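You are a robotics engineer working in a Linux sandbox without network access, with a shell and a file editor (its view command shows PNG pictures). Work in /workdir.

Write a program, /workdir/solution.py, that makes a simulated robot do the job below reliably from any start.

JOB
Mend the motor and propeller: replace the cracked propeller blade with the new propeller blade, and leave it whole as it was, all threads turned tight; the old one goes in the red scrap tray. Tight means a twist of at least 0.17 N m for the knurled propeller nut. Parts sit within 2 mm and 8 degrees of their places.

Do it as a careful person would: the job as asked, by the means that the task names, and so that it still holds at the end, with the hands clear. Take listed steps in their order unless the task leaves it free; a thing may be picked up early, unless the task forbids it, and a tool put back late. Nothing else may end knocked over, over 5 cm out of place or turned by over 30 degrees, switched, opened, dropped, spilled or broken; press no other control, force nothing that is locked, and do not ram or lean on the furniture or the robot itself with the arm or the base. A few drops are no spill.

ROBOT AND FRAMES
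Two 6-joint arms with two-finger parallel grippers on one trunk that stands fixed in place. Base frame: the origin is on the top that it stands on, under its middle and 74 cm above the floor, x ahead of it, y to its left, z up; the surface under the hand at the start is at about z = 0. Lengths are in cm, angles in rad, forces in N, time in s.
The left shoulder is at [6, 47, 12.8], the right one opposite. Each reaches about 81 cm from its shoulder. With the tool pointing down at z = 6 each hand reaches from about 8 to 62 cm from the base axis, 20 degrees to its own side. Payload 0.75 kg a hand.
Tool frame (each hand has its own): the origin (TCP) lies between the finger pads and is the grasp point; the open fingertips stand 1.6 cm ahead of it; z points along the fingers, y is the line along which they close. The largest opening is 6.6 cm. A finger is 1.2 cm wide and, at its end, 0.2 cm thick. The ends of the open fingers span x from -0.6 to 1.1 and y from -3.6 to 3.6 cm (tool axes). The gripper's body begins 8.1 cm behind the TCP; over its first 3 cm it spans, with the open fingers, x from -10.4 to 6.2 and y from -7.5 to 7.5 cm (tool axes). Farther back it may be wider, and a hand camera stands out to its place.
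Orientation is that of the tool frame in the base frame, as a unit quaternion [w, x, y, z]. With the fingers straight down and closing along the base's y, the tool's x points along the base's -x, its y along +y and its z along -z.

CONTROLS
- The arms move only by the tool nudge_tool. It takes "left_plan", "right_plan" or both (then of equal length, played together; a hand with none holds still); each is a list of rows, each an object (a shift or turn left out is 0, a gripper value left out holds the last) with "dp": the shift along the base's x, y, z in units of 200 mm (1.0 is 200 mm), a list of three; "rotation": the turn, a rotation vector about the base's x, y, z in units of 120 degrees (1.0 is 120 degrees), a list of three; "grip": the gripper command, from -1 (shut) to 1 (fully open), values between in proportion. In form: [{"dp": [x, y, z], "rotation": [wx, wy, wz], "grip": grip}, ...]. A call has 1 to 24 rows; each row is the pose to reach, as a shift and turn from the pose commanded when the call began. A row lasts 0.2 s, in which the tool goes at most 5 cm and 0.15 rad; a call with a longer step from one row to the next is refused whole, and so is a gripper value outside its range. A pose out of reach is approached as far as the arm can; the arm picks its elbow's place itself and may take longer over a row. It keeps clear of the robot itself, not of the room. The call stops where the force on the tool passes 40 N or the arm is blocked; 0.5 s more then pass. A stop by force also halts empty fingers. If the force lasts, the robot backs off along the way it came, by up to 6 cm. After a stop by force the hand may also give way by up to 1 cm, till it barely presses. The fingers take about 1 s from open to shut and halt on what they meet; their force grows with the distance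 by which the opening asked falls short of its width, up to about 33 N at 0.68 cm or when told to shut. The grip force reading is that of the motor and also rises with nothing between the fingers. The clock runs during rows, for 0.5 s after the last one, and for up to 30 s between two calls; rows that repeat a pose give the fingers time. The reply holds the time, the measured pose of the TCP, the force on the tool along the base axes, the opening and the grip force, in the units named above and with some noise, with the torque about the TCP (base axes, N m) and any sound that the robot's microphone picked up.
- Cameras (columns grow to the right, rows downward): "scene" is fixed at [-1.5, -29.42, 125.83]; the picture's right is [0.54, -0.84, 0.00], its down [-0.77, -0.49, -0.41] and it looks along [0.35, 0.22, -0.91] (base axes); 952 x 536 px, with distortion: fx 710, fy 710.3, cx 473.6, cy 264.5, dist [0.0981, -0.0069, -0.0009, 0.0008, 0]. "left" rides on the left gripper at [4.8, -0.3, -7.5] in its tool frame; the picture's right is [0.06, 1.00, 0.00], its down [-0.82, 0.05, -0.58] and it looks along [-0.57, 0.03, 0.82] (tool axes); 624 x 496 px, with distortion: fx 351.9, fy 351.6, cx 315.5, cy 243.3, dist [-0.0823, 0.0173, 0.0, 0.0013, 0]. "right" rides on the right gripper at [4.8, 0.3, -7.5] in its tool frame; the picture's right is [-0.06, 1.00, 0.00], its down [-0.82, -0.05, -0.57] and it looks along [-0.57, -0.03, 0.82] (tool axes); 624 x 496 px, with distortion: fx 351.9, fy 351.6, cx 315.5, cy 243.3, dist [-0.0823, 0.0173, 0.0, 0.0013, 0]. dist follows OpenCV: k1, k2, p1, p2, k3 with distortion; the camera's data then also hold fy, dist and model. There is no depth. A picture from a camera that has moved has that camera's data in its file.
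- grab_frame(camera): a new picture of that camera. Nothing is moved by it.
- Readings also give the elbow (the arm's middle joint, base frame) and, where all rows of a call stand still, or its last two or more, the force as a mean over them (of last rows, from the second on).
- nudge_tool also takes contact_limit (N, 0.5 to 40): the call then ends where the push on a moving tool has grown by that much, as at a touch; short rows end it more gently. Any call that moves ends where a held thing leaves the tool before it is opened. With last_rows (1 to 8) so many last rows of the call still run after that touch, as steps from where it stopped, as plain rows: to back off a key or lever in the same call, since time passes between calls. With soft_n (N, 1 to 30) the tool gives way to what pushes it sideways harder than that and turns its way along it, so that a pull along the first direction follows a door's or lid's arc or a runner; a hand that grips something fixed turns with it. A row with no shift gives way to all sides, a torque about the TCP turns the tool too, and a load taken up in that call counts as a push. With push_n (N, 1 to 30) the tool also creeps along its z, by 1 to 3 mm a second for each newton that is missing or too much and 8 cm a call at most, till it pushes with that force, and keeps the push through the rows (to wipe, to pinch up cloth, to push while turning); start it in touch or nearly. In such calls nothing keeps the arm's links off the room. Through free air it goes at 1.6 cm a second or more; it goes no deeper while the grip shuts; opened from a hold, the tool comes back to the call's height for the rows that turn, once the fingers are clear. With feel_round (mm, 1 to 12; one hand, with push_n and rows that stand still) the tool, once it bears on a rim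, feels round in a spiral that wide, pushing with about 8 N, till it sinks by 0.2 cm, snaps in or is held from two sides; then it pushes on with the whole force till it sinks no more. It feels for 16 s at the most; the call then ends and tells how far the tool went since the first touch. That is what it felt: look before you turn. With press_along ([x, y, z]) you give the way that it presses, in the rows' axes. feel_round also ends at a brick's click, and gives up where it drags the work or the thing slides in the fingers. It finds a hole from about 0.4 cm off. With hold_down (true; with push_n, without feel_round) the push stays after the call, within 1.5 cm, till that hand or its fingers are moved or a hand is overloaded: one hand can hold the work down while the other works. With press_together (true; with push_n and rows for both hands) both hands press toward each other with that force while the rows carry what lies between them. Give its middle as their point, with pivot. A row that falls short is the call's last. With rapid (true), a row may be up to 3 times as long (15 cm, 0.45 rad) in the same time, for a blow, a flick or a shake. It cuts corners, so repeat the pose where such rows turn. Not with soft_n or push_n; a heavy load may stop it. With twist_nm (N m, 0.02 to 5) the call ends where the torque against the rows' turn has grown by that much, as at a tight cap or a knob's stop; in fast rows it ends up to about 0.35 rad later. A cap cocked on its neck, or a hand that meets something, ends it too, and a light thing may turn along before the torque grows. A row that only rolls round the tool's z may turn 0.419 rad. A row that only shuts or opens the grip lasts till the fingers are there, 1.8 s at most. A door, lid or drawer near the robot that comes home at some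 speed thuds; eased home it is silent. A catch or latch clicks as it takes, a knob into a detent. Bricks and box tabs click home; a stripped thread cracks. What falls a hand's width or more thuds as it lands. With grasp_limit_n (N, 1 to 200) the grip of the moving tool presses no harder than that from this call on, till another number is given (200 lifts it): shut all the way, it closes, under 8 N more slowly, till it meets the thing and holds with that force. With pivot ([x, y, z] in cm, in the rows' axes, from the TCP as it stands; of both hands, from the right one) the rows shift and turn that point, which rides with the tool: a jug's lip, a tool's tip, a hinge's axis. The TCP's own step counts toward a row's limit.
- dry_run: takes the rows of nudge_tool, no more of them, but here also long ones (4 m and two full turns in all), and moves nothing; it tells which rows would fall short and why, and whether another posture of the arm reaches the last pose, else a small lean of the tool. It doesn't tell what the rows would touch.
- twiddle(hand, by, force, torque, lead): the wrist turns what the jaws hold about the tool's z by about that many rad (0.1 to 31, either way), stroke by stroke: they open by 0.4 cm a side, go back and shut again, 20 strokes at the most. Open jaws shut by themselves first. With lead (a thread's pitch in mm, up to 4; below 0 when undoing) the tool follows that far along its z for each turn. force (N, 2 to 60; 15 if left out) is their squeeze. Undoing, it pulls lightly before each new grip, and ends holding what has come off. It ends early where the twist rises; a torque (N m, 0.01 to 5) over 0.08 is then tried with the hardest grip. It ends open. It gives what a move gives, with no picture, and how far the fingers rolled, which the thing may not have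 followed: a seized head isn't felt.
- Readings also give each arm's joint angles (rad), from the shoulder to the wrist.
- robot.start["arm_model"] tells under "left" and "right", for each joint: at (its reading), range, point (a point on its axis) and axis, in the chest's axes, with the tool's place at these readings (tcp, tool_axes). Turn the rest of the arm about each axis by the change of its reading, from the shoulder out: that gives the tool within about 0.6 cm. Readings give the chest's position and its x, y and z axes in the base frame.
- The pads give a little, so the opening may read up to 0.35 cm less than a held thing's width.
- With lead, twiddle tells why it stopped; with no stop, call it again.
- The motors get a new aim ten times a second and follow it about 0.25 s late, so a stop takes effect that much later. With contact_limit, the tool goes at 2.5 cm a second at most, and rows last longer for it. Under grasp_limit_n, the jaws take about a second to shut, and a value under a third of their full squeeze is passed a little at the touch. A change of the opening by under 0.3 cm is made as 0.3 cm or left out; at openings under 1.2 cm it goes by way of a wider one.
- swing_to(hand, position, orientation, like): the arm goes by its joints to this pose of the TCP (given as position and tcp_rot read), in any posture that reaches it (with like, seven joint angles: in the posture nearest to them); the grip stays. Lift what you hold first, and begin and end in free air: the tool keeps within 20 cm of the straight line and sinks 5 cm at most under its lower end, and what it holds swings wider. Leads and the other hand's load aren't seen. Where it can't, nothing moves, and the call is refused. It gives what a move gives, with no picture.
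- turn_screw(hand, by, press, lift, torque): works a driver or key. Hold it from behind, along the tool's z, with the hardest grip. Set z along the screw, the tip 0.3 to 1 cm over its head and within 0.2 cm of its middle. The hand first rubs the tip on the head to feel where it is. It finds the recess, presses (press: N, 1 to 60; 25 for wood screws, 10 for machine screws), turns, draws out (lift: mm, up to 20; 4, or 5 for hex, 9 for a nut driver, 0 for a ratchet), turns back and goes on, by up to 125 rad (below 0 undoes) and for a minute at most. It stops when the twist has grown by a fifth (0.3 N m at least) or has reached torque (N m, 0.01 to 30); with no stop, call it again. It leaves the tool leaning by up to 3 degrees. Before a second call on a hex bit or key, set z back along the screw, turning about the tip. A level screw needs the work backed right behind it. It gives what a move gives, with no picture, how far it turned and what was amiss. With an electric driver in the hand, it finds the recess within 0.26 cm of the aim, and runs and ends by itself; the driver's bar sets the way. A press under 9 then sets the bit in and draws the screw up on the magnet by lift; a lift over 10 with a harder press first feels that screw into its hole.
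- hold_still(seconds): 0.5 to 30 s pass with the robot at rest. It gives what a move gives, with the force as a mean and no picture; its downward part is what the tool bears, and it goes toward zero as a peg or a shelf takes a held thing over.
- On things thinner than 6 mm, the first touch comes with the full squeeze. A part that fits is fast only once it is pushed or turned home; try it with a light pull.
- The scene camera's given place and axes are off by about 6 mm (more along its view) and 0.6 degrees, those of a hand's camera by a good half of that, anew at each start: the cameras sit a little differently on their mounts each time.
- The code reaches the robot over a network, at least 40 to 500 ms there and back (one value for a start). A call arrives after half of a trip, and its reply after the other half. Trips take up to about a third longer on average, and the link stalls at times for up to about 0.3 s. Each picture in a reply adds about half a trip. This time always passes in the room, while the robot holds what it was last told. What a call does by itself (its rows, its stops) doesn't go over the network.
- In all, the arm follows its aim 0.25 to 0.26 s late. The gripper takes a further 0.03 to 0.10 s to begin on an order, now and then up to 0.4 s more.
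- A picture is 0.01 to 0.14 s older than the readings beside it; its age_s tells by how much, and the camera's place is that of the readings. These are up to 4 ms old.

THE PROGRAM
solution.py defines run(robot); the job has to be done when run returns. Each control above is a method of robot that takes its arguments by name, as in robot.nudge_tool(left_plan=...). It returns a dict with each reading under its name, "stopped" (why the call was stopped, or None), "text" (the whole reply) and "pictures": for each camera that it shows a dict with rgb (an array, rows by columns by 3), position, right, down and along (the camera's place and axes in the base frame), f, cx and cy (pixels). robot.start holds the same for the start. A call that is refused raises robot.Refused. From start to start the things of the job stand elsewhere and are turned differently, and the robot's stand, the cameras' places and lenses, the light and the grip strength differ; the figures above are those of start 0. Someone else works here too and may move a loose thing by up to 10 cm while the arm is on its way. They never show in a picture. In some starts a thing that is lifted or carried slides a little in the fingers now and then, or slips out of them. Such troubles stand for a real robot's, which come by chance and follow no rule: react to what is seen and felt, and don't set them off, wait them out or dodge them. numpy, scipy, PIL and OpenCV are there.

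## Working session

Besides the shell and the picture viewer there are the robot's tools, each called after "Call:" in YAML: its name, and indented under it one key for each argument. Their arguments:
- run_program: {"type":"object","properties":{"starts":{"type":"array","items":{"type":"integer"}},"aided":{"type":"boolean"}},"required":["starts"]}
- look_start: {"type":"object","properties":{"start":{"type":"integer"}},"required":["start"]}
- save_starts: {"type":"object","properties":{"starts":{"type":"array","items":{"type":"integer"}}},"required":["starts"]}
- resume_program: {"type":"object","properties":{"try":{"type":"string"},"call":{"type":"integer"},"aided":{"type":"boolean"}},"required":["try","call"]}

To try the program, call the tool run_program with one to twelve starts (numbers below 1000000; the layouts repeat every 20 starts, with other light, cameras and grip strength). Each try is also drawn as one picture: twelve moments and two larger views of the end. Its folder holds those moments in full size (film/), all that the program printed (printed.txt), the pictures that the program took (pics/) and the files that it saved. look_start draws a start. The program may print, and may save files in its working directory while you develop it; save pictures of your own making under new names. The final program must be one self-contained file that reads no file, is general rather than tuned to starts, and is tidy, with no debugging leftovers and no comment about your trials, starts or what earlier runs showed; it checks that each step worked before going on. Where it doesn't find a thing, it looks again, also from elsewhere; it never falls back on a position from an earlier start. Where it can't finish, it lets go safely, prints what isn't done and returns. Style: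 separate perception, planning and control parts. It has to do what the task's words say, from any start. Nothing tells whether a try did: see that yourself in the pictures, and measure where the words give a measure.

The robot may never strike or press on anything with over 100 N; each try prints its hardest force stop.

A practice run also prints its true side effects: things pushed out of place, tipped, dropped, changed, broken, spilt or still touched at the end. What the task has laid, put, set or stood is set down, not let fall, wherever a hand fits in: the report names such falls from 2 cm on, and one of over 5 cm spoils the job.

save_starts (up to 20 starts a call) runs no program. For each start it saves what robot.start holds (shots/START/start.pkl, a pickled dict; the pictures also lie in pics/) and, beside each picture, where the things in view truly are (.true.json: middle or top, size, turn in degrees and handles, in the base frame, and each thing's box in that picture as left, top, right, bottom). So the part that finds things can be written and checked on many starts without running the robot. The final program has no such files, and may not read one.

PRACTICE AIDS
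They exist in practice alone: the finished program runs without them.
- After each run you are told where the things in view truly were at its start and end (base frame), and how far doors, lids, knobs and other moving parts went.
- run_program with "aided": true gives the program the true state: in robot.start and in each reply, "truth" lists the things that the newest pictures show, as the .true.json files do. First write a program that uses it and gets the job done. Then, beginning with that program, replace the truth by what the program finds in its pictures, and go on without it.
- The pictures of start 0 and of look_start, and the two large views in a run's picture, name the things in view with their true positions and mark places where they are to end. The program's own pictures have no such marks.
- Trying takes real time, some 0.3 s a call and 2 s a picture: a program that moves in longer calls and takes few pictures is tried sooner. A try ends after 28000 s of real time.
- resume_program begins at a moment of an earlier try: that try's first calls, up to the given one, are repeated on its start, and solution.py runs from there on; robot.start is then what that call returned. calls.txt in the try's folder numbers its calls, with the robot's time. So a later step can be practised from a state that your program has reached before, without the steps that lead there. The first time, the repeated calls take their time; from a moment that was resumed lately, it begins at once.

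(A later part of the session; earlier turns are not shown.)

```bash
cd /workdir; cat src/c_arm.py
```

```text
# ---------------------------------------------------------------------------
# Control: arms and hands
# ---------------------------------------------------------------------------
class Chain:
    """Kinematics of one arm in the base frame."""
    JOINTS = [0, 1, 3, 4, 5, 6]
    SWIVEL = 1.35                       # the first joint's angle at which the elbow comes too near the trunk
    BEND = 0.2                          # the elbow's least angle at which the arm still follows well

    def __init__(self, start, side):
        model, chest = start['arm_model'][side], np.array(start['chest position'])
        self.home = np.array(model['at'])[self.JOINTS]
        self.range = np.array(model['range'])[self.JOINTS]
        self.range[0] = np.clip(self.range[0], -self.SWIVEL, self.SWIVEL)
        self.range[2, 0] = max(self.range[2, 0], self.BEND)
        self.points = np.array(model['point'])[self.JOINTS] + chest
        self.axes = unit(np.array(model['axis'])[self.JOINTS])
        self.tcp = np.array(model['tcp']) + chest
        self.tool = Rotation.from_matrix(np.array(model['tool_axes']).T).as_matrix()
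        self.roll_sign = np.sign(self.axes[5] @ self.tool[:, 2])

    def forward(self, q):
        """The tool's pose and the Jacobian."""
        axes, points, R, t = [], [], np.eye(3), np.zeros(3)
        for axis, point, own in zip(self.axes, self.points, turn(self.axes * (q - self.home)[:, None])):
            axes.append(R @ axis)
            points.append(R @ point + t)
            t, R = t + R @ (point - own @ point), R @ own
        p = R @ self.tcp + t
        return Pose(p, R @ self.tool), np.vstack([np.cross(axes, p - np.array(points)).T, np.transpose(axes)])

    def pose(self, q):
        return self.forward(q)[0]

    def solve(self, pose, q, shoulder_fixed=False):
        """Joint angles near q for a pose; with a fixed shoulder the place counts before the axes."""
        q, weight = np.array(q, float), np.repeat([1.0, 1.0 if shoulder_fixed else 20.0], 3)
        for _ in range(40):
            now, J = self.forward(q)
            J = J * weight[:, None]
            if shoulder_fixed:
                J[:, 1] = 0
            error = np.r_[pose.p - now.p, turn_of(pose.R @ now.R.T)] * weight
            step = np.linalg.solve(J.T @ J + 0.02 * np.eye(6), J.T @ error)
            q += step * min(1.0, 0.25 / (np.abs(step).max() + 1e-12))
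            if np.abs(step).max() < 2e-5:
                break
        return q


class Arm:
    """One arm, moved in the rig frame with its joints' friction and offsets made good."""
    DEAD_BAND = np.array([0.002, 0.0, 0.0, 0.002, 0.0, 0.002])
    STIFFNESS = np.repeat([25000.0, 11000.0], 3)    # N cm a radian
    FRICTION = 110.0                    # of the shoulder, in N cm
    WRIST = 20.0                        # its distance behind the TCP
    TOUCH = 3.5                         # the least push that stands out from the noise
    BEARING = 9.0                       # an upward force that friction alone does not account for

    def __init__(self, robot, side):
        self.robot, self.side = robot, side
        self.chain = Chain(robot.start, side)
        self.other = None               # the robot's other arm
        self.thing = self.held = None   # what the hand carries, and its pose in the tool frame
        self.errors = np.zeros(9)       # joint offsets, then the rig's x, y and yaw in the base frame
        self.take(robot.start)
        self.reset_aim()

    def take(self, reply):
        read = lambda name: reply[f'{self.side}_{name}']
        w, x, y, z = read('tcp_rot')
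        self.q = self.chain.solve(Pose(np.array(read('position')), Rotation.from_quat([x, y, z, w]).as_matrix()),
                                  np.array(read('joint angles'))[Chain.JOINTS])
        self.width, self.force, self.moment = read('gripper_width'), np.array(read('ft_force')), np.array(read('moment'))
        self.heard = reply.get('heard') or ''

    def reset_aim(self):
        """Takes the command to be the one that just keeps the arm where it is."""
        self.trim = np.zeros(6)         # how far each joint's command has to lead
        self.way = np.zeros(6)          # the way each joint was last sent
        self.aim = self.chain.pose(self.q + self.sag(self.q))

    def pose_at(self, q, errors=None):
        errors = self.errors if errors is None else errors
        return level(at_height(errors[6:8], 0), errors[8]).inverse() @ self.chain.pose(q + errors[:6])

    def joints_for(self, pose, near, shoulder_fixed=False):
        return self.chain.solve(self.rig @ pose, near + self.errors[:6], shoulder_fixed) - self.errors[:6]

    @property
    def rig(self):
        """The rig's pose in the base frame."""
        return level(at_height(self.errors[6:8], 0), self.errors[8])

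    @property
    def pose(self):
        return self.pose_at(self.q)

    @property
    def pinch(self):
        return self.pose.carry(PINCH)

    @property
    def shoulder(self):
        return self.rig.inverse().carry(self.chain.points[0])

    @property
    def push(self):
        """The upward force on a sinking tool as the shoulder feels it; the elbow's friction does not show in that."""
        pose, J = self.chain.forward(self.q)
        lever = J[:3, 1] - np.cross(J[3:, 1], self.WRIST * pose.R[:, 2])
        return (lever @ self.force + self.FRICTION) / lever[2]

    def posture_for(self, pose):
        """Joint angles for a pose, with the elbow up and the forearm not turned over."""
        near = self.chain.home.copy()
        near[0] = bearing(pose.p - self.shoulder) * np.sign(self.chain.axes[0, 2])
        if pose.R[2, 2] > -0.7:
            near[1:] = 0.4, 2.1, 0, -0.8, 0
        near[5] = wrapped(near[5] + self.chain.roll_sign * turn_of(self.pose_at(near).R.T @ pose.R)[2])
        q = self.joints_for(pose, near)
        if abs(wrapped(q[3])) > np.pi / 2:
            q = self.joints_for(pose, q * [1, 1, 1, 1, -1, 1] + [0, 0, 0, np.pi, 0, np.pi])
        return np.r_[q[:3], wrapped(q[3:])]

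    def reaches(self, pose, margin=0.05):
        q = self.posture_for(pose)
        inside = np.all((q > self.chain.range[:, 0] + margin) & (q < self.chain.range[:, 1] - margin))
        return inside and np.linalg.norm(self.pose_at(q).p - pose.p) < 0.05

    def within_reach(self, pose):
        """The pose, or the same leaning outward about the fingertips just as far as it takes to reach it."""
        pinch = pose.carry(PINCH)
        hinge = unit(np.cross(pinch - self.shoulder, UP))
        leaning = [pinching(pinch, turn(hinge * lean) @ pose.R) for lean in np.arange(0, 41, 2) * DEG]
        return next(filter(self.reaches, leaning), pose)

    def sag(self, q):
        """The part of the command that bears the arm's weight."""
        return np.array([0, -0.00047, -0.0001, 0, 0, 0]) * np.linalg.norm((self.chain.pose(q).p - self.chain.points[0])[:2])

    def lead(self, q):
        """Command minus joint angles at rest; the shoulder's friction grows with the weight that it bears."""
        sag = self.sag(q)
        return sag + self.way * (self.DEAD_BAND - sag * [0, 0.85, 0, 0, 0, 0]) + self.trim

    def anchor(self):
        """Gives the arm an absolute command, from which the later shifts are counted."""
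        self.reset_aim()
        x, y, z, w = Rotation.from_matrix(self.aim.R).as_quat()
        self.take(self.robot.swing_to(hand=self.side, position=self.aim.p.tolist(), orientation=[w, x, y, z]))

    def play(self, poses, width=None, **options):
        """Sends commanded poses, given in the base frame, as rows; returns False if the robot stopped on the way."""
        for first in range(0, len(poses), 24):
            part = poses[first:first + 24]
            rows = [{'dp': ((p - self.aim.p) / 20).tolist(),
                     'rotation': (turn_of(R @ self.aim.R.T) / (120 * DEG)).tolist()} for p, R in part]
            if width is not None:
                for row in rows:
                    row['grip'] = float(np.clip(width / 3.3 - 1, -1, 1))
            reply = self.robot.nudge_tool(**{f'{self.side}_plan': rows}, **options)
            self.aim, stopped = part[-1], reply['stopped'] or ''
            for arm in (self, self.other):
                arm.take(reply)
                if stopped:
                    arm.reset_aim()
            if self.thing and not self.carries:
                raise Mishap('a part has slipped out of the fingers')
            if stopped:
                return False
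        return True

    def follow(self, path, shoulder_fixed=False, learn=True, rest=0, **options):
        """Leads the joints through a list of angles."""
        poses, last, previous = [], self.q, self.aim
        for q in path:
            moving = np.abs(q - last) > 0.001
            self.way = np.where(moving, np.sign(q - last), self.way)
            last = np.where(moving, q, last)
            if shoulder_fixed:
                self.way[1] = 0
            pose = self.chain.pose(q + self.lead(q))
            poses += between(previous, pose, 4.8, 0.145)
            previous = pose
        done = self.play(poses + poses[-1:] * rest, **options)
        if done and np.linalg.norm(self.pose_at(path[-1]).p - self.pose.p) > 3 and np.linalg.norm(self.force) < 15:
            self.anchor()
        elif done and learn:
            self.trim = np.clip(self.trim + 0.35 * np.clip(path[-1] - self.q, -0.02, 0.02), -0.04, 0.04)
        return done

    def trace(self, poses, shoulder_fixed=False, **options):
        """Leads the tool through a list of poses."""
        path = [self.q]
        for pose in poses:
            path.append(self.joints_for(pose, path[-1], shoulder_fixed))
        return self.follow(path[1:], shoulder_fixed, **options)

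    def move(self, pose, step=3.0, **options):
        """A straight move; a short one leaves the shoulder where it sticks if the tool stays true enough."""
        lean = turn_of(self.pose_at(self.joints_for(pose, self.q, True)).R @ pose.R.T)
        fixed = np.linalg.norm(pose.p - self.pose.p) < 4 and np.linalg.norm(lean) < 0.8 * DEG
        return self.trace(between(self.pose, pose, step, 0.12), fixed, **options)

    def swing(self, pose, **options):
        """A move by the joints, which is safe where the wrist passes through straight or has far to roll."""
        goal = self.posture_for(pose)
        count = int(np.abs(goal - self.q).max() / 0.1) + 1
        return self.follow([self.q + (goal - self.q) * k / count for k in range(1, count + 1)], **options)

    def settle(self, pose, across=0.1, upright=0.1, tries=10, **options):
        """Moves to a pose, or as low as the hand can go there, and corrects until the readings agree with it."""
        goal = pose
        for left in range(tries, -1, -1):
            if self.force[2] > self.BEARING and 0 < self.pose.p[2] - pose.p[2] < 0.5:
                goal = Pose(at_height(pose.p, self.pose.p[2] + 0.03), pose.R)
            error = goal.p - self.pose.p
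            if (np.linalg.norm(error[:2]) < across and abs(error[2]) < upright
                    and np.linalg.norm(turn_of(goal.R @ self.pose.R.T)) < 1.5 * DEG):
                return
            if not left or not self.move(goal, rest=1, **{'step': 1.5, **options}):
                break
        if np.linalg.norm(pose.p - self.pose.p) > 0.7:
            raise Mishap(f'the {self.side} hand does not get to its place')

    def ease(self, p, across, push=TOUCH):
        """Lowers the TCP to p with the shoulder alone, while the wrist keeps it in line with p to within `across`.

        Returns False if the hand bears on something with this push, or sets off a sound, before it is there.
        """
        command = self.chain.solve(self.aim, self.q)
        for _ in range(45):
            error = self.rig.R @ (p - self.pose.p)
            slack = (0.3 * self.sag(self.q) + self.q - command)[1]
            if error[2] > 0 or slack < -0.03 - 0.002 * push:
                break
            if np.linalg.norm(error[:2]) > across / 2:
                slope = self.chain.forward(self.q + self.errors[:6])[1]
                command[3:5] += np.clip(0.3 * np.linalg.solve(slope[:2, 3:5], error[:2]), -0.005, 0.005)
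            if np.linalg.norm(error[:2]) < across:
                command[1] += max(slack, 0.005)
            if not self.play([self.chain.pose(command)] * 2) or self.push > push or self.heard:
                break
        return self.pose.p[2] < p[2]

    def bear_down(self, force):
        """Presses straight down, with about this force, on the fixed thing that the hand holds."""
        command = self.q + self.sag(self.q) - force * self.chain.forward(self.q)[1][2] / self.STIFFNESS
        command[1] += 0.014 * (force > 0)
        self.play(between(self.aim, self.chain.pose(command), 1.0, 0.1))

    def roll(self, angle, step=0.4, **options):
        """Turns the last joint alone."""
        count = int(abs(angle) / step) + 1
        poses = [self.aim @ level(np.zeros(3), angle * k / count) for k in range(1, count + 1)]
        half = count // 2 if abs(angle) > 3 else 0
        return (not half or self.play(poses[:half], **options)) and self.play(poses[half:], **options)

    def grip(self, width):
        self.thing = self.held = None
        self.play([self.aim], width)

    def rise(self, height, **options):
        self.move(self.pose.shifted(height * UP), learn=False, **options)

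    @property
    def carries(self):
        return self.thing is not None and self.width > EMPTY

    @property
    def carried(self):
        """The pose of the thing in the hand."""
        return self.pose @ self.held

    @property
    def load(self):
        """Points, in the tool frame, on the outline of what the hand carries."""
        return self.held.carry(self.thing.body) if self.thing else np.zeros((0, 3))


class Hand(Arm):
    """An arm that learns from its camera where it truly is."""
    DRIFT = np.diag(np.r_[[0.004] * 6, 0.03, 0.03, 0.001] ** 2)

    def __init__(self, robot, side):
        super().__init__(robot, side)
        self.mount = given_mount(side)
        self.brown = None               # the board's colour in this camera
        self.spread = np.diag(np.r_[[0.04] * 6, 1.5, 1.5, 0.06] ** 2)
        read, shown = self.chain.pose(self.q), Picture(robot.start['pictures'][side]).camera @ self.mount.inverse()
        self.bias = Pose(read.p - shown.p, read.R @ shown.R.T)

    def snap(self):
        """A new picture, placed in the rig frame; its camera data also tell how far the arm has crept."""
        picture = Picture(self.robot.grab_frame(camera=self.side)['pictures'][self.side])
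        shown = picture.camera @ given_mount(self.side).inverse()
        self.q = self.chain.solve(Pose(shown.p + self.bias.p, self.bias.R @ shown.R), self.q)
        picture.camera = self.pose @ self.mount
        picture.balance(self.brown)
        return picture

    def find_bearings(self):
        """Finds the camera's seat on the hand and the rig's place, both from one picture; returns whether that worked."""
        picture = self.snap()
        mount = find_mount(picture, self.side, self.width)
        if mount is None:
            return False
        self.mount, picture.camera = mount, self.pose @ mount
        axis = find_rig(picture, [35, 0], 35)
        if axis is None:
            return False
        self.errors[6:8], self.brown = axis[:2], picture.brown
        self.look(fresh_rig_outline, (50, 35, 20, 12, 6, 3, 3))
        return True

    def look(self, outline=rig_outline, reaches=(12, 6, 3, 3)):
        """A new picture with the fingers hidden; the rig's edges in it correct the hand's pose."""
        picture, root = self.snap(), np.linalg.cholesky(self.spread + self.DRIFT)
        for corners in finger_bodies(self.width):
            picture.hide(self.pose.carry(corners))
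        camera = lambda x: self.pose_at(self.q, self.errors + root @ x) @ self.mount
        x, spread, picture.agreeing = fit_outline(picture, outline, camera, 9, reaches)
        picture.camera = camera(x)
        self.errors, self.spread = self.errors + root @ x, root @ spread @ root.T
        return picture
```

```bash
cd /workdir; cat src/d_bench.py
```

```text
# ---------------------------------------------------------------------------
# Control: finding, fetching and setting down things
# ---------------------------------------------------------------------------
def holds(hand, thing):
    """Whether the shut fingers have this thing between them."""
    return thing.narrowest < hand.width < thing.width + 0.18


class Bench:
    """Both hands at the board."""

    def __init__(self, robot):
        self.left, self.right = Hand(robot, 'left'), Hand(robot, 'right')
        self.left.other, self.right.other = self.right, self.left
        self.layout = Layout()

    def get_bearings(self):
        """Each hand finds its camera's seat and the motor, from where it stands or from round about."""
        for hand in (self.left, self.right):
            hand.anchor()
            start = hand.pose
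            for shift in ([0, 0, 0], [-6, 0, 4], [0, np.sign(start.p[1]) * 8, 4], [6, 0, 4], [-12, 0, 8]):
                if any(shift):
                    hand.move(start.shifted(shift))
                if hand.find_bearings():
                    break
            else:
                raise Unfinished('the motor is nowhere to be seen')

    def travel(self, hand, goal, width=None):
        """Takes the hand to a pose, over all that stands in the way."""
        goal = hand.within_reach(goal)
        if np.linalg.norm((goal.p - hand.pose.p)[:2]) > 1.5 or np.linalg.norm(turn_of(goal.R @ hand.pose.R.T)) > 15 * DEG:
            start, end = self.layout.route(hand, goal)
            if start.p[2] > hand.pose.p[2] + 0.3:
                hand.move(start)
            hand.swing(end, width=width)
            if end.p[2] < goal.p[2] + 0.3:
                return
        hand.move(goal, width=width)

    def withdraw(self, hand):
        """Takes a hand out of the other one's way."""
        rest = ([4.0, 33, 21], -90 * DEG) if hand is self.left else ([-8.0, -22, 21], 30 * DEG)
        if np.linalg.norm(hand.pose.p - rest[0]) > 3:
            self.travel(hand, Pose(np.array(rest[0]), tool_facing(rest[1])), width=OPEN)

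    def look_past(self, hand):
        """A picture in which the motor and what the hand carries are hidden."""
        picture = hand.look()
        for corners in rig_bodies(self.layout.blades, self.layout.motor_top):
            picture.hide(corners)
        if hand.thing:
            picture.hide(hand.pose.carry(hand.load))
        return picture

    def see(self, hand, thing, guess, half):
        """A lying thing's pose within ±half of `guess` from where the hand is, or None."""
        picture = self.look_past(hand)
        if isinstance(thing, Blade):    # the other blade, or a row of small parts, would pass for it
            for other in self.layout.places.keys() - {thing, TRAY}:
                picture.hide(self.layout.places[other].carry(other.body * [1.1, 1.3, 1]))
        pose = find_lying(picture, thing, guess, half, self.layout.floor_under)
        if pose is not None:
            self.layout.note(thing, pose)
        return pose

    def search(self, hand, thing, guess, views=14):
        """Looks over the board for a thing, first round the point `guess`; returns whether it was found."""
        self.layout.places.pop(thing, None)
        for place, station in islice(self.layout.stations(hand, guess), views):
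            self.travel(hand, station, width=None if hand.thing else OPEN)
            if self.see(hand, thing, level(place), 20) is not None:
                return True
        return False

    def find(self, hand, thing, guess):
        if not self.search(hand, thing, guess):
            raise Unfinished(f'the {thing.name} is nowhere to be seen')

    def close_in(self, hand, thing, grasps):
        """Brings the open fingers right over a lying thing; returns its pose and the tool's pose for it.

        grasps lists sets of arguments for thing.grasp, the best first.
        """
        for _ in range(7):
            known, choice = self.layout.places[thing], self.layout.grasp_for(hand, thing, grasps)
            self.travel(hand, thing.grasp(known, *choice).shifted((thing.height + 2.0) * UP), width=thing.opening)
            pose = self.see(hand, thing, known, 3)
            if pose is None:
                self.find(hand, thing, known.carry([thing.middle, 0, 0]))
            elif np.linalg.norm(pose.p - known.p) < 0.8 and abs(wrapped(pose.yaw - known.yaw)) < 8 * DEG:
                hand.settle(thing.grasp(pose, *choice).shifted((thing.height + 0.3) * UP), across=0.2, upright=0.4)
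                pose = self.see(hand, thing, pose, 1)
                if pose is not None:
                    return pose, thing.grasp(pose, *choice)
        raise Unfinished(f'the {thing.name} is not where it seemed to be')

    def pick(self, hand, thing, grasps):
        """Lifts a lying thing."""
        for _ in range(4):
            pose, tool = self.close_in(hand, thing, grasps)
            error = self.feel_floor(hand, thing, pose, tool)
            hand.settle(tool.shifted(error), across=0.12, upright=0.1)
            held = hand.pose.inverse() @ pose.shifted(error)
            hand.grip(0)
            if holds(hand, thing):
                del self.layout.places[thing]
                hand.thing, hand.held = thing, Pose(held.p * [1, 0, 1], held.R)
                hand.move(hand.pose.shifted(2.5 * UP), step=1.5)
                return
            hand.grip(thing.opening)
            hand.rise(thing.height + 2.0)
        raise Unfinished(f'the fingers cannot get hold of the {thing.name}')

    def drag_free(self, hand):
        """Pinches a blade's foil lightly, with the fingertips on the floor, and slides it out into the open."""
        pose, tool = self.close_in(hand, BLADE_END, [(0, 0.8, dip * DEG) for dip in (96, 106, 86, 116)])
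        shift = hand.rig.R @ self.layout.way_out(hand, tool)
        self.feel_floor(hand, BLADE_END, pose, tool)
        hand.grip(BLADE_END.width)
        hand.play(between(hand.aim, hand.aim.shifted(shift + 0.3 * UP), 0.4, 0.1))
        hand.grip(BLADE_END.opening)
        hand.rise(5)

    @staticmethod
    def feel_floor(hand, thing, pose, tool):
        """Lowers the open fingers on both sides of a thing just seen till they touch; returns how far off it was seen."""
        floor, sight = pose.p[2] - thing.origin, pose.p - (hand.pose @ hand.mount).p
        clearance = lambda tool: tool.carry(FINGER[1:3])[:, 2].min() - floor
        hand.settle(tool.shifted((0.55 - clearance(tool)) * UP), across=0.2, upright=0.3)
        hand.ease(tool.p - 1.2 * UP, 0.3)
        return sight / sight[2] * np.clip(clearance(hand.pose), -0.6, 0.6)

    def set_down(self, hand, tool):
        """Carries a thing to where the tool has this pose, lowers it till it rests and lets go."""
        thing = hand.thing
        self.travel(hand, tool.shifted(2.5 * UP))
        hand.look()
        hand.settle(tool.shifted(0.8 * UP), across=0.3, upright=0.3)
        if hand.ease(tool.p - 1.5 * UP, 0.6) or hand.pose.p[2] > tool.p[2] + 1.2:
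            raise Mishap(f'the {thing.name} finds no footing')
        self.layout.note(thing, hand.carried)
        hand.grip(thing.opening)
        hand.rise(thing.height + 2.0)
```

```bash
cd /workdir; sed -n 1,290p src/e_job.py
```

```text
# ---------------------------------------------------------------------------
# The job
# ---------------------------------------------------------------------------
class Job(Bench):
    """The steps of the repair; each can be begun again after a mishap."""
    WORK_YAW = 60 * DEG                 # the right hand's yaw at the middle of its wrist's range
    FITTING_GRASP = (0.6, 0.42, 103 * DEG)

    def __init__(self, robot):
        super().__init__(robot)
        self.shaft = SHAFT_TOP * UP     # the middle of the shaft's end
        self.hub = None                 # the hub's pose, once it lies bare
        self.first_slot = None          # the cracked blade's bearing at the beginning
        self.nut_turn = THREAD_TURN     # how far the nut is screwed on
        self.nut_higher = 0.0           # how much higher it was last seen than that makes it
        self.pressing = None            # the force with which the left hand bears down, while it is at the motor

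    def steps(self):
        return [('find the motor', self.get_bearings),
                ('find the scrap tray', self.find_tray),
                ('bring the new blade within reach of the right hand', self.bring_blade),
                ('turn the cracked blade away from the left hand', self.present_blade),
                ('hold the bell', self.hold_bell),
                ('take off the spinner', lambda: self.take_off(SPINNER)),
                ('take off the nut', self.unscrew),
                ('take off the washer', lambda: self.take_off(WASHER)),
                ('take off the back plate', lambda: self.take_off(BACK_PLATE)),
                ('take off the hub plate', lambda: self.take_off(HUB_PLATE)),
                ('hold the hub down', self.hold_hub),
                ('scrap the cracked blade', self.scrap_blade),
                ('let go of the hub', self.let_go),
                ('fit the new blade', self.fit_blade),
                ('put on the hub plate', lambda: self.put_on(HUB_PLATE)),
                ('put on the back plate', lambda: self.put_on(BACK_PLATE)),
                ('put on the washer', lambda: self.put_on(WASHER)),
                ('hold the bell again', self.hold_bell),
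                ('screw the nut tight', self.screw_on),
                ('let go of the bell', self.let_go),
                ('turn the propeller back', self.turn_back),
                ('put on the spinner', self.press_spinner),
                ('take the hands away', lambda: self.withdraw(self.right))]

    def attempt(self, step, tries=4):
        for _ in range(tries):
            try:
                return step()
            except Mishap as mishap:
                print(f'Trying again: {mishap}.')
                self.attempt(self.recover, tries - 1)
        raise Unfinished('it keeps going wrong')

    def recover(self):
        """Frees the hands after a mishap, and looks for what one of them has lost."""
        if self.pressing is not None:
            self.press(self.pressing)
        for hand in (self.left, self.right):
            if hand.carries:
                self.put_aside(hand)
            elif hand.thing:
                thing, place = hand.thing, hand.carried.carry([hand.thing.middle, 0, 0])
                hand.grip(thing.opening)
                hand.rise(4, width=OPEN)
                if not (self.layout.gap and isinstance(thing, Blade) and thing.is_at(hand.look(), self.on_pin(0))):
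                    self.retrieve(hand, thing, place)

    def retrieve(self, hand, thing, place):
        """Looks for a lost thing; a blade whose root cannot be got at is drawn out into the open."""
        for _ in range(2):
            self.search(hand, thing, place)
            if not isinstance(thing, Blade) or self.layout.lies_free(hand, thing):
                return
            self.layout.places.pop(thing, None)
            if not self.search(hand, BLADE_END, place, views=6):
                break
            self.drag_free(hand)
            place = hand.pinch - BLADE_END.OUT / 2 * heading(self.layout.places.pop(BLADE_END).yaw)
        self.search(hand, thing, place)

    def put_aside(self, hand):
        if hand.thing is OLD_BLADE:
            return self.lay_in_tray()
        if hand is self.right and hand.thing is NEW_BLADE:
            return self.set_down(hand, self.layout.store(hand, self.FITTING_GRASP))
        turned = self.facing(hand.thing)[0] - bearing(-hand.pose.R[:, 0]) if isinstance(hand.thing, Disc) else 0
        return self.set_down(hand, self.layout.parking(hand, hand.carried.yaw + turned))

    def give_up(self):
        """Sets down what the hands hold and takes them away."""
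        for hand in (self.right, self.left):
            try:
                if hand is self.left and self.pressing is not None:
                    self.let_go()
                elif hand.thing:
                    self.put_aside(hand)
                else:
                    hand.grip(min(hand.width + 1.5, OPEN))
                self.withdraw(hand)
            except (Unfinished, Mishap, hand.robot.Refused) as trouble:
                print(f'The {hand.side} hand stays where it is: {trouble}.')

    # -- getting ready --------------------------------------------------------
    def find_tray(self):
        if self.see(self.right, TRAY, level([5, -10, 0]), 22) is None:
            self.withdraw(self.left)
            self.find(self.right, TRAY, np.array([8.0, -12, 0]))

    def bring_blade(self):
        """The new blade goes from the left hand to the right one, which lays it ready on its own side."""
        left, right, dips = self.left, self.right, (92, 84, 100, 76, 108, 68, 116, 60, 124)
        if NEW_BLADE not in self.layout.places:
            self.withdraw(right)
            self.find(left, NEW_BLADE, np.array([4.0, 18, 0]))
        for _ in range(3):
            self.withdraw(left)
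            try:
                self.pick(right, NEW_BLADE, [(0.33, 0.52, dip * DEG) for dip in dips[:3]])
                return self.put_aside(right)
            except NoRoom:
                self.withdraw(right)
            self.pick(left, NEW_BLADE, [(0.33, 0.52, dip * DEG) for dip in dips])
            self.set_down(left, self.layout.hand_over(left, (0.33, 0.52, dips[0] * DEG)))
        raise Unfinished('the right hand cannot get to the new blade')

    def look_down(self, find, outline):
        """What `find` makes of the whole propeller from above."""
        for yaw in self.WORK_YAW + np.array([0, -15, 15, -120]) * DEG:
            self.travel(self.right, pinching(20.5 * UP - 3 * heading(yaw), tool_facing(yaw)), width=OPEN)
            found = find(self.right.look(outline, (25, 12, 6, 3, 3)))
            if found is not None:
                return found
        raise Unfinished('the blades cannot be made out')

    def present_blade(self):
        wanted = bearing(-self.left.shoulder)
        self.first_slot = self.layout.slot = self.look_down(find_cracked, fresh_rig_outline)
        self.turn_rotor(wanted, 10 * DEG, fresh_rig_outline)

    def turn_back(self):
        self.turn_rotor(self.first_slot, 5 * DEG, rig_outline)

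    def turn_rotor(self, slot, tolerance, outline):
        """Leads the propeller round, one blade loosely between the fingers, till the blade in question has this bearing."""
        hand = self.right
        astride = lambda angle, z: pinching(5.8 * heading(angle) + z * UP, tool_facing(angle + np.pi))
        for _ in range(4):
            angle = wrapped(slot - self.layout.slot)
            if abs(angle) < tolerance:
                return
            first = min(self.layout.blades, key=lambda blade: abs(wrapped(blade + angle / 2 - bearing(hand.shoulder))))
            self.travel(hand, astride(first, HUB_TOP + 2.5), width=3.0)
            hand.look()
            hand.settle(astride(first, HUB_TOP + 0.8), across=0.15, upright=0.3)
            hand.settle(astride(first, HUB_TOP - 1.5), across=0.25, upright=0.3)
            slack = np.sign(angle) * 8 * DEG    # of the blade between the fingers and in its slot
            way = np.r_[np.linspace(0, angle + slack, int(abs(angle) / 0.05) + 4), angle + slack * np.linspace(1, -0.5, 5)]
            hand.trace([astride(first + turned, HUB_TOP - 1.5) for turned in way])
            hand.rise(4)
            self.layout.slot += angle
            blades = self.look_down(find_blades, outline)
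            self.layout.slot = wrapped(min(blades, key=lambda blade: abs(wrapped(blade - self.layout.slot))))
        if abs(wrapped(slot - self.layout.slot)) > 3 * tolerance:
            raise Unfinished('the propeller does not turn')

    # -- the left hand's holds ------------------------------------------------
    def by_bell(self, out, z, dip):
        """A pose of the left hand that points at the motor through the nearest gap between the blades."""
        straight = bearing(self.left.shoulder)
        gaps = wrapped(self.layout.slot + np.array([60, 180, 300]) * DEG - straight)
        side = straight + np.clip(min(gaps, key=abs), -12 * DEG, 12 * DEG)
        return Pose(out * heading(side) + z * UP, tool_facing(side - np.pi, dip * DEG))

    def by_shaft(self, out, z):
        """A pose of the left hand, nearly level, with the lower corners of its fingertips at this place."""
        place, R = self.by_bell(out, z, 15)
        return Pose(place - R @ CORNER, R)

    def press(self, force):
        self.pressing = force
        self.left.bear_down(force)

    def hold_bell(self):
        hand = self.left
        if self.pressing is not None:
            self.let_go()
        self.withdraw(self.right)
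        hand.swing(self.by_bell(10, 20, 80))
        hand.look(reaches=(25, 12, 6, 3, 3))
        hand.swing(self.by_bell(8, 16, 55), width=5.8)
        hand.look(bell_outline, (20, 12, 6, 3, 3))
        hand.swing(self.by_bell(7.5, 8.3, 14))
        self.pressing = 0
        for _ in range(3):
            hand.look(bell_outline)
            hand.settle(self.by_bell(4.2, 6.35, 12), across=0.2, upright=0.2)
            hand.look(bell_outline)
            hand.settle(self.by_bell(1.15, 6.3, 12), across=0.1, upright=0.15)
            hand.grip(0)
            if abs(hand.width - BELL_WIDTH) < 0.25:
                return self.press(17)
            hand.grip(5.8)
            hand.move(self.by_bell(5.8, 6.55, 12), step=1.5)
        raise Unfinished('the left hand gets no hold on the bell')

    def hold_hub(self):
        """The left hand goes from the bell to the shaft, and grips it right above the hub and the sound blades' roots."""
        hand = self.left
        hand.bear_down(0)
        hand.grip(5.8)
        hand.move(self.by_bell(5.8, 6.35, 12), step=1.5)
        hand.grip(2.0)
        hand.settle(self.by_shaft(4.2, 10.9), across=0.3, upright=0.3)
        hand.look(bell_outline)
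        hand.settle(self.by_shaft(1.5, 10.9), across=0.2, upright=0.2)
        hand.look(bell_outline)
        hand.settle(self.by_shaft(-0.25, 10.8), across=0.12, upright=0.2)
        hand.grip(1.3)
        hand.settle(self.by_shaft(-0.25, 10.15), across=0.15, upright=0.15, step=0.3, tries=3)
        hand.bear_down(8)
        hand.grip(0)
        if abs(hand.width - SHAFT_WIDTH) > 0.25:
            raise Unfinished('the left hand gets no hold on the shaft')
        self.press(12)

    def let_go(self):
        """The left hand leaves the motor the way it came."""
        hand = self.left
        self.withdraw(self.right)
        hand.bear_down(0)
        hand.grip(min(hand.width + 1.5, OPEN))
        self.pressing = None
        if hand.pose.p[2] > HUB_TOP:
            hand.rise(0.8, step=0.3)
        z = hand.pose.p[2]
        for out in (4, 8, 12):
            hand.move(self.by_bell(out, z + 0.1 * out, 14), step=1.5, learn=False)
        hand.swing(self.by_bell(12, 17, 55))
        hand.swing(self.by_bell(14, 20, 80))
        self.withdraw(hand)

    # -- taking apart ---------------------------------------------------------
    def facing(self, part):
        """The hand's yaw and dip for a part: upright for those that are turned or pressed."""
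        return (self.WORK_YAW, 90 * DEG) if isinstance(part, Knob) else (self.layout.slot, 100 * DEG)

    def find_on_motor(self, part, foot):
        """Looks from above for a part on the shaft, with its foot at about this height; returns its pose or None."""
        hand, (yaw, dip) = self.right, self.facing(part)
        expected = level(at_height(self.shaft, foot))
        for turned in (0, 25 * DEG):
            above = level(at_height(self.shaft, self.layout.motor_top + 1.2))
            self.travel(hand, part.grasp(above, yaw + turned, dip), width=part.opening)
            picture = hand.look()
            if part.is_at(picture, expected):
                pose = locate(picture, part.outline, expected, 0.2)
                return level(fit_pose(picture, part.outline, pose, (0.15, 0.15, 0.1, 0.5, 0.5, 0.01))[0].p)
        return None

    def expect_on_motor(self, part, foot):
        pose = self.find_on_motor(part, foot)
        if pose is None:
            raise Unfinished(f'the {part.name} is not to be seen on the motor')
        return pose

    def take_off(self, part):
        if part in self.layout.places:
            return
        hand, pose = self.right, self.expect_on_motor(part, part.seat)
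        hand.settle(part.grasp(pose, *self.facing(part)))
        self.clasp(part)
        self.park(part, hand.pose.inverse() @ pose)

    def clasp(self, part):
        """Shuts the right hand on a part on the shaft."""
        hand = self.right
        hand.grip(0)
        if not holds(hand, part):
            hand.grip(part.opening)
            hand.rise(part.height + 2.0)
            raise Mishap(f'the fingers have missed the {part.name}')

    def park(self, part, held):
        """Draws a clasped part off the shaft and sets it on the board."""
        hand = self.right
        hand.thing, hand.held = part, held
        hand.move(hand.pose.shifted((SHAFT_TOP + 1.5 - hand.carried.p[2]) * UP), step=0.6)
        self.layout.motor_top = SHAFT_TOP + 0.1
        self.put_aside(hand)

    @property
    def nut_foot(self):
```

```bash
cd /workdir; sed -n 290,570p src/e_job.py; cat src/f_run.py
```

```text
    def nut_foot(self):
        return NUT.seat + THREAD_LEAD * np.clip(THREAD_TURN - self.nut_turn, 0, THREAD_TURN)

    def find_nut(self, yaw):
        """Finds the nut on the shaft and turns the open hand over it to this yaw."""
        hand, nut = self.right, self.expect_on_motor(NUT, self.nut_foot)
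        self.shaft, self.nut_higher = at_height(nut.p, SHAFT_TOP), nut.p[2] - self.nut_foot
        hand.settle(NUT.grasp(level(at_height(self.shaft, 14.2)), self.WORK_YAW), across=0.2, upright=0.3)
        hand.roll(self.WORK_YAW - yaw)

    def clasp_nut(self, yaw, **options):
        nut = level(at_height(self.shaft, self.nut_foot + self.nut_higher))
        self.right.settle(NUT.grasp(nut, yaw, **options), across=0.12, upright=0.18)
        self.clasp(NUT)

    def park_nut(self):
        self.park(NUT, NUT.grasp(level(np.zeros(3)), 0).inverse())

    def unscrew(self):
        if NUT in self.layout.places:
            return
        hand, start = self.right, self.WORK_YAW - STROKE / 2
        self.find_nut(start)
        for _ in range(14):
            self.clasp_nut(start)
            hand.roll(-STROKE)
            self.nut_turn -= STROKE
            if self.nut_turn < 3 and self.comes_away(hand):
                return self.park_nut()
            hand.grip(3.8)
            hand.roll(STROKE)
        raise Unfinished('the nut does not come off')

    @staticmethod
    def comes_away(hand):
        """Pulls lightly at what the hand holds; gives way again if that is fast."""
        aim, height = hand.aim, hand.pose.p[2]
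        for pull in (0.9, 1.3, 1.7, 2.1):
            hand.play([aim.shifted(pull * UP)] * 2)
            if hand.force[2] < -11:
                break
            if hand.pose.p[2] - height > 0.9:
                return True
        hand.play([aim])
        return False

    # -- changing the blade ---------------------------------------------------
    def find_hub(self, picture):
        guess = self.hub or level(at_height(self.shaft, HUB_TOP), self.layout.slot)
        hub = fit_pose(picture, hub_outline, locate(picture, hub_outline, guess, 0.3, 10 * DEG), (0.2, 0.2, 0.03, 0.1, 0.1, 5))[0]
        self.hub, self.layout.slot = level(at_height(hub.p, HUB_TOP), hub.yaw), hub.yaw

    def on_pin(self, up, out=0.0):
        """The pose of a blade over the pin of the slot."""
        return self.hub @ level([PIN + out, 0, up])

    def scrap_blade(self):
        hand, places = self.right, self.layout.places
        scrapped = lambda: self.layout.in_tray(places[OLD_BLADE].carry(OLD_BLADE.body))
        if OLD_BLADE not in places:
            self.draw_blade()
        elif not scrapped():
            self.pick(hand, OLD_BLADE, [(0.33, 0.52, dip * DEG) for dip in (100, 90, 110, 80, 70, 120)])
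        if hand.thing:
            self.lay_in_tray()
        if self.see(hand, OLD_BLADE, places[OLD_BLADE], 3) is None:
            self.retrieve(hand, OLD_BLADE, places[OLD_BLADE].p)
        if OLD_BLADE in places and not scrapped():
            raise Mishap('the cracked blade does not lie in the tray')

    def lay_in_tray(self):
        hand = self.right
        for _ in range(4):
            tool = self.layout.scrapping(hand)
            self.travel(hand, tool.shifted(7 * UP))
            if TRAY.is_at(self.look_past(hand), self.layout.places[TRAY]):
                return self.set_down(hand, tool)
            self.find(hand, TRAY, self.layout.places[TRAY].p)
        raise Unfinished('the scrap tray is not where it seemed to be')

    def draw_blade(self):
        """Lifts the cracked blade off its pin by its neck; the hand leans with the twist, or the foil would roll over."""
        hand = self.right

        def at_neck(back):
            R = tool_facing(0, 100 * DEG)
            return self.hub @ Pose(np.array([2.25, 0, -0.36]), Blade.TWIST) @ Pose((back - 0.85) * UP - R @ CORNER, R)
        self.hub = level(at_height(self.shaft, HUB_TOP), self.layout.slot)
        self.travel(hand, at_neck(5.3), width=2.6)
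        self.find_hub(hand.look())
        hand.settle(at_neck(2.4), across=0.2, upright=0.3)
        self.find_hub(hand.look())
        hand.settle(at_neck(0), across=0.09, upright=0.15)
        hand.grip(0)
        if not 0.9 < hand.width < 1.7:
            hand.grip(2.6)
            hand.move(at_neck(3))
            raise Mishap('the fingers have missed the cracked blade')
        drooping = self.on_pin(0.05) @ Pose(np.zeros(3), turn([0, 4 * DEG, 0]))
        hand.thing, hand.held, self.layout.gap = OLD_BLADE, hand.pose.inverse() @ drooping, True
        for up in (0.05, 0.5, 1.2):
            hand.settle(self.on_pin(up) @ hand.held.inverse(), step=0.3, tries=3)
            hand.look()
        hand.move(hand.pose.shifted(4.5 * UP))
        hand.held = hand.held @ Pose(np.zeros(3), Blade.TWIST)

    def fetch_blade(self):
        """The right hand lifts the new blade, which is laid ready again if it has been moved to an awkward place."""
        try:
            self.pick(self.right, NEW_BLADE, [self.FITTING_GRASP])
        except NoRoom:
            self.bring_blade()
            self.pick(self.right, NEW_BLADE, [self.FITTING_GRASP])

    def fit_blade(self):
        hand = self.right
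        if NEW_BLADE in self.layout.places:
            self.fetch_blade()
            self.lay_on_pin()
        self.layout.gap = False
        over_pin = lambda up: pinching(self.on_pin(up).p, tool_facing(self.hub.yaw, 102 * DEG))
        self.travel(hand, over_pin(2.5))
        hand.grip(0)
        hand.settle(over_pin(1.1), across=0.12, upright=0.2)
        hand.ease(over_pin(-0.05).p, 0.12, 5)
        seated = hand.pinch[2] < HUB_TOP + 0.45
        hand.rise(4)
        hand.grip(NEW_BLADE.opening)
        if not (seated and NEW_BLADE.is_at(hand.look(), self.on_pin(0))):
            raise Unfinished('the new blade does not sit in its slot')

    def lay_on_pin(self):
        hand = self.right
        aim = lambda *place: self.on_pin(*place) @ hand.held.inverse()
        self.travel(hand, aim(4.5, 2.5))
        self.find_hub(hand.look())
        for out in PROBES:
            hand.settle(aim(1.6, 1.3), across=0.2, upright=0.3)
            picture = hand.look()
            self.find_hub(picture)
            blade = locate(picture, Blade.root_outline, hand.carried, 0.3)
            hand.held = hand.pose.inverse() @ fit_pose(picture, NEW_BLADE.outline, blade, (0.2, 0.2, 0.05, 1, 3, 2))[0]
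            hand.settle(aim(1.4, out), across=0.12, upright=0.2)
            if hand.ease(aim(0.52, out).p, 0.08) or hand.carried.p[2] < HUB_TOP + 0.62:
                hand.grip(1.6)
                return hand.rise(1.5)
            hand.move(aim(1.6, out), step=0.4, learn=False)
        raise Mishap('the new blade does not go onto its pin')

    # -- building up ----------------------------------------------------------
    def fetch(self, part):
        yaw, dip = self.facing(part)
        self.pick(self.right, part, [(yaw + turned, dip) for turned in sorted(np.arange(-180, 180, 15) * DEG, key=abs)])

    def upright(self, foot, yaw, ahead=0.0):
        """The right hand's pose, facing this way, that holds its part upright over the shaft with its foot at this height."""
        tool = self.right.held.inverse()
        return level(at_height(self.shaft + ahead * heading(yaw), foot), yaw - bearing(-tool.R[:, 0])) @ tool

    def check_held(self, picture):
        """Corrects the pose of the part in the right hand from a picture."""
        hand, outline = self.right, self.right.thing.outline
        pose = fit_pose(picture, outline, locate(picture, outline, hand.carried, 0.3), (0.2, 0.2, 0.05, 1, 1, 0.01))[0]
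        hand.held = hand.pose.inverse() @ pose

    def find_shaft(self, picture):
        shaft = locate(picture, shaft_outline, level(self.shaft), 0.35)
        shaft, agreeing = fit_pose(picture, shaft_outline, shaft, (0.2, 0.2, 0.01, 0.1, 0.1, 0.01))
        if agreeing[0] > 0.5:
            self.shaft = at_height(shaft.p, SHAFT_TOP)

    def thread(self, part, yaw):
        """Fetches a part and brings its bore onto the shaft's end."""
        hand, aside = self.right, part.radius + 0.7
        self.fetch(part)
        self.travel(hand, self.upright(SHAFT_TOP + 1.7, yaw, aside))
        for ahead in PROBES:
            hand.settle(self.upright(SHAFT_TOP + 0.8, yaw, aside), across=0.25, upright=0.3)
            picture = hand.look()
            self.find_shaft(picture)
            self.check_held(picture)
            hand.settle(self.upright(SHAFT_TOP + 0.7, yaw, ahead), across=0.12, upright=0.2)
            hand.ease(self.upright(SHAFT_TOP - 0.5, yaw, ahead).p, 0.08)
            if hand.carried.p[2] < SHAFT_TOP - (0.1 if part is NUT else 0.3):
                return
            hand.move(self.upright(SHAFT_TOP + 0.9, yaw, ahead), step=0.4, learn=False)
        raise Mishap(f'the {part.name} does not go onto the shaft')

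    def put_on(self, part):
        hand = self.right
        if part in self.layout.places:
            self.thread(part, self.layout.slot)
            for _ in range(3):
                hand.ease(hand.pose.p + (part.seat - 0.4 - hand.carried.p[2]) * UP, 0.2)
                if hand.carried.p[2] < part.seat + 0.7:
                    break
            hand.grip(part.opening)
            hand.rise(SHAFT_TOP + 1.5 - hand.pinch[2])
        if self.expect_on_motor(part, part.seat).p[2] > part.seat + 0.3:
            raise Unfinished(f'the {part.name} does not go down onto its seat')

    def screw_on(self):
        hand, start = self.right, self.WORK_YAW + STROKE / 2
        if NUT in self.layout.places:
            self.thread(NUT, start)
            self.nut_turn = 0.0
            self.run_on()
        self.find_nut(start)
        for _ in range(14):
            self.clasp_nut(start)
            if not self.run_on():
                break
            hand.roll(-STROKE)
        self.tighten()
        if self.nut_turn < THREAD_TURN - 8:
            self.unscrew()
            raise Mishap('the nut has bound short of its seat')

    def run_on(self):
        """Turns the held nut on by a stroke and lets go of it; returns False if it has begun to bind."""
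        hand, first = self.right, self.right.q[5]
        free = hand.roll(STROKE, twist_nm=0.1)
        if free and self.nut_turn < 3 and self.comes_away(hand):
            self.park_nut()
            raise Mishap('the nut has not caught the thread')
        self.nut_turn += hand.q[5] - first
        hand.grip(3.8)
        if not free:
            self.press(self.pressing)
        return free

    def tighten(self):
        """Gives the nut its last turn in small steps, with the middle of the pads on it."""
        hand = self.right
        self.find_nut(self.WORK_YAW)
        self.clasp_nut(self.WORK_YAW, inset=PINCH[0])
        for _ in range(12):
            hand.roll(0.1)
            self.nut_turn += 0.1
            tight = hand.moment[2] > TIGHT
            if tight or hand.width < NUT.width - 0.12:
                break
        hand.grip(3.8)
        hand.rise(3)
        if not tight:
            raise Mishap('the nut is not tight yet')

    def press_spinner(self):
        hand = self.right
        if SPINNER in self.layout.places:
            self.fetch(SPINNER)
        else:
            pose = self.expect_on_motor(SPINNER, SPINNER.seat)
            hand.settle(SPINNER.grasp(pose, self.WORK_YAW))
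            self.clasp(SPINNER)
            hand.thing, hand.held = SPINNER, hand.pose.inverse() @ pose
        yaw = self.WORK_YAW + wrapped(self.layout.slot - self.hub.yaw)
        aim = lambda foot, ahead=0.0: self.upright(foot, yaw, ahead)
        for ahead in PROBES:
            self.travel(hand, aim(SHAFT_TOP + 2))
            self.check_held(hand.look())
            hand.settle(aim(SPINNER.seat + 1.3, ahead), across=0.12, upright=0.2)
            hand.ease(aim(SPINNER.seat - 0.5, ahead).p, 0.1)
            if hand.carried.p[2] < SPINNER.seat + 0.45:
                if not hand.heard:
                    hand.ease(aim(SPINNER.seat - 0.5, ahead).p, 0.4, 32)
                if hand.heard:
                    break
            hand.bear_down(0)
        else:
            raise Unfinished('the spinner does not snap on')
        self.layout.motor_top = SPINNER.seat + SPINNER.height
        hand.bear_down(0)
        hand.grip(OPEN)
        hand.rise(6.5)
        self.expect_on_motor(SPINNER, SPINNER.seat)


def run(robot):
    job = Job(robot)
    steps = job.steps()
    for index, (_, step) in enumerate(steps):
        try:
            job.attempt(step)
        except (Unfinished, robot.Refused) as trouble:
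            print(f'Giving up: {trouble}. Not done: {"; ".join(name for name, _ in steps[index:])}.')
            job.give_up()
            return
    print('The propeller is mended.')
```

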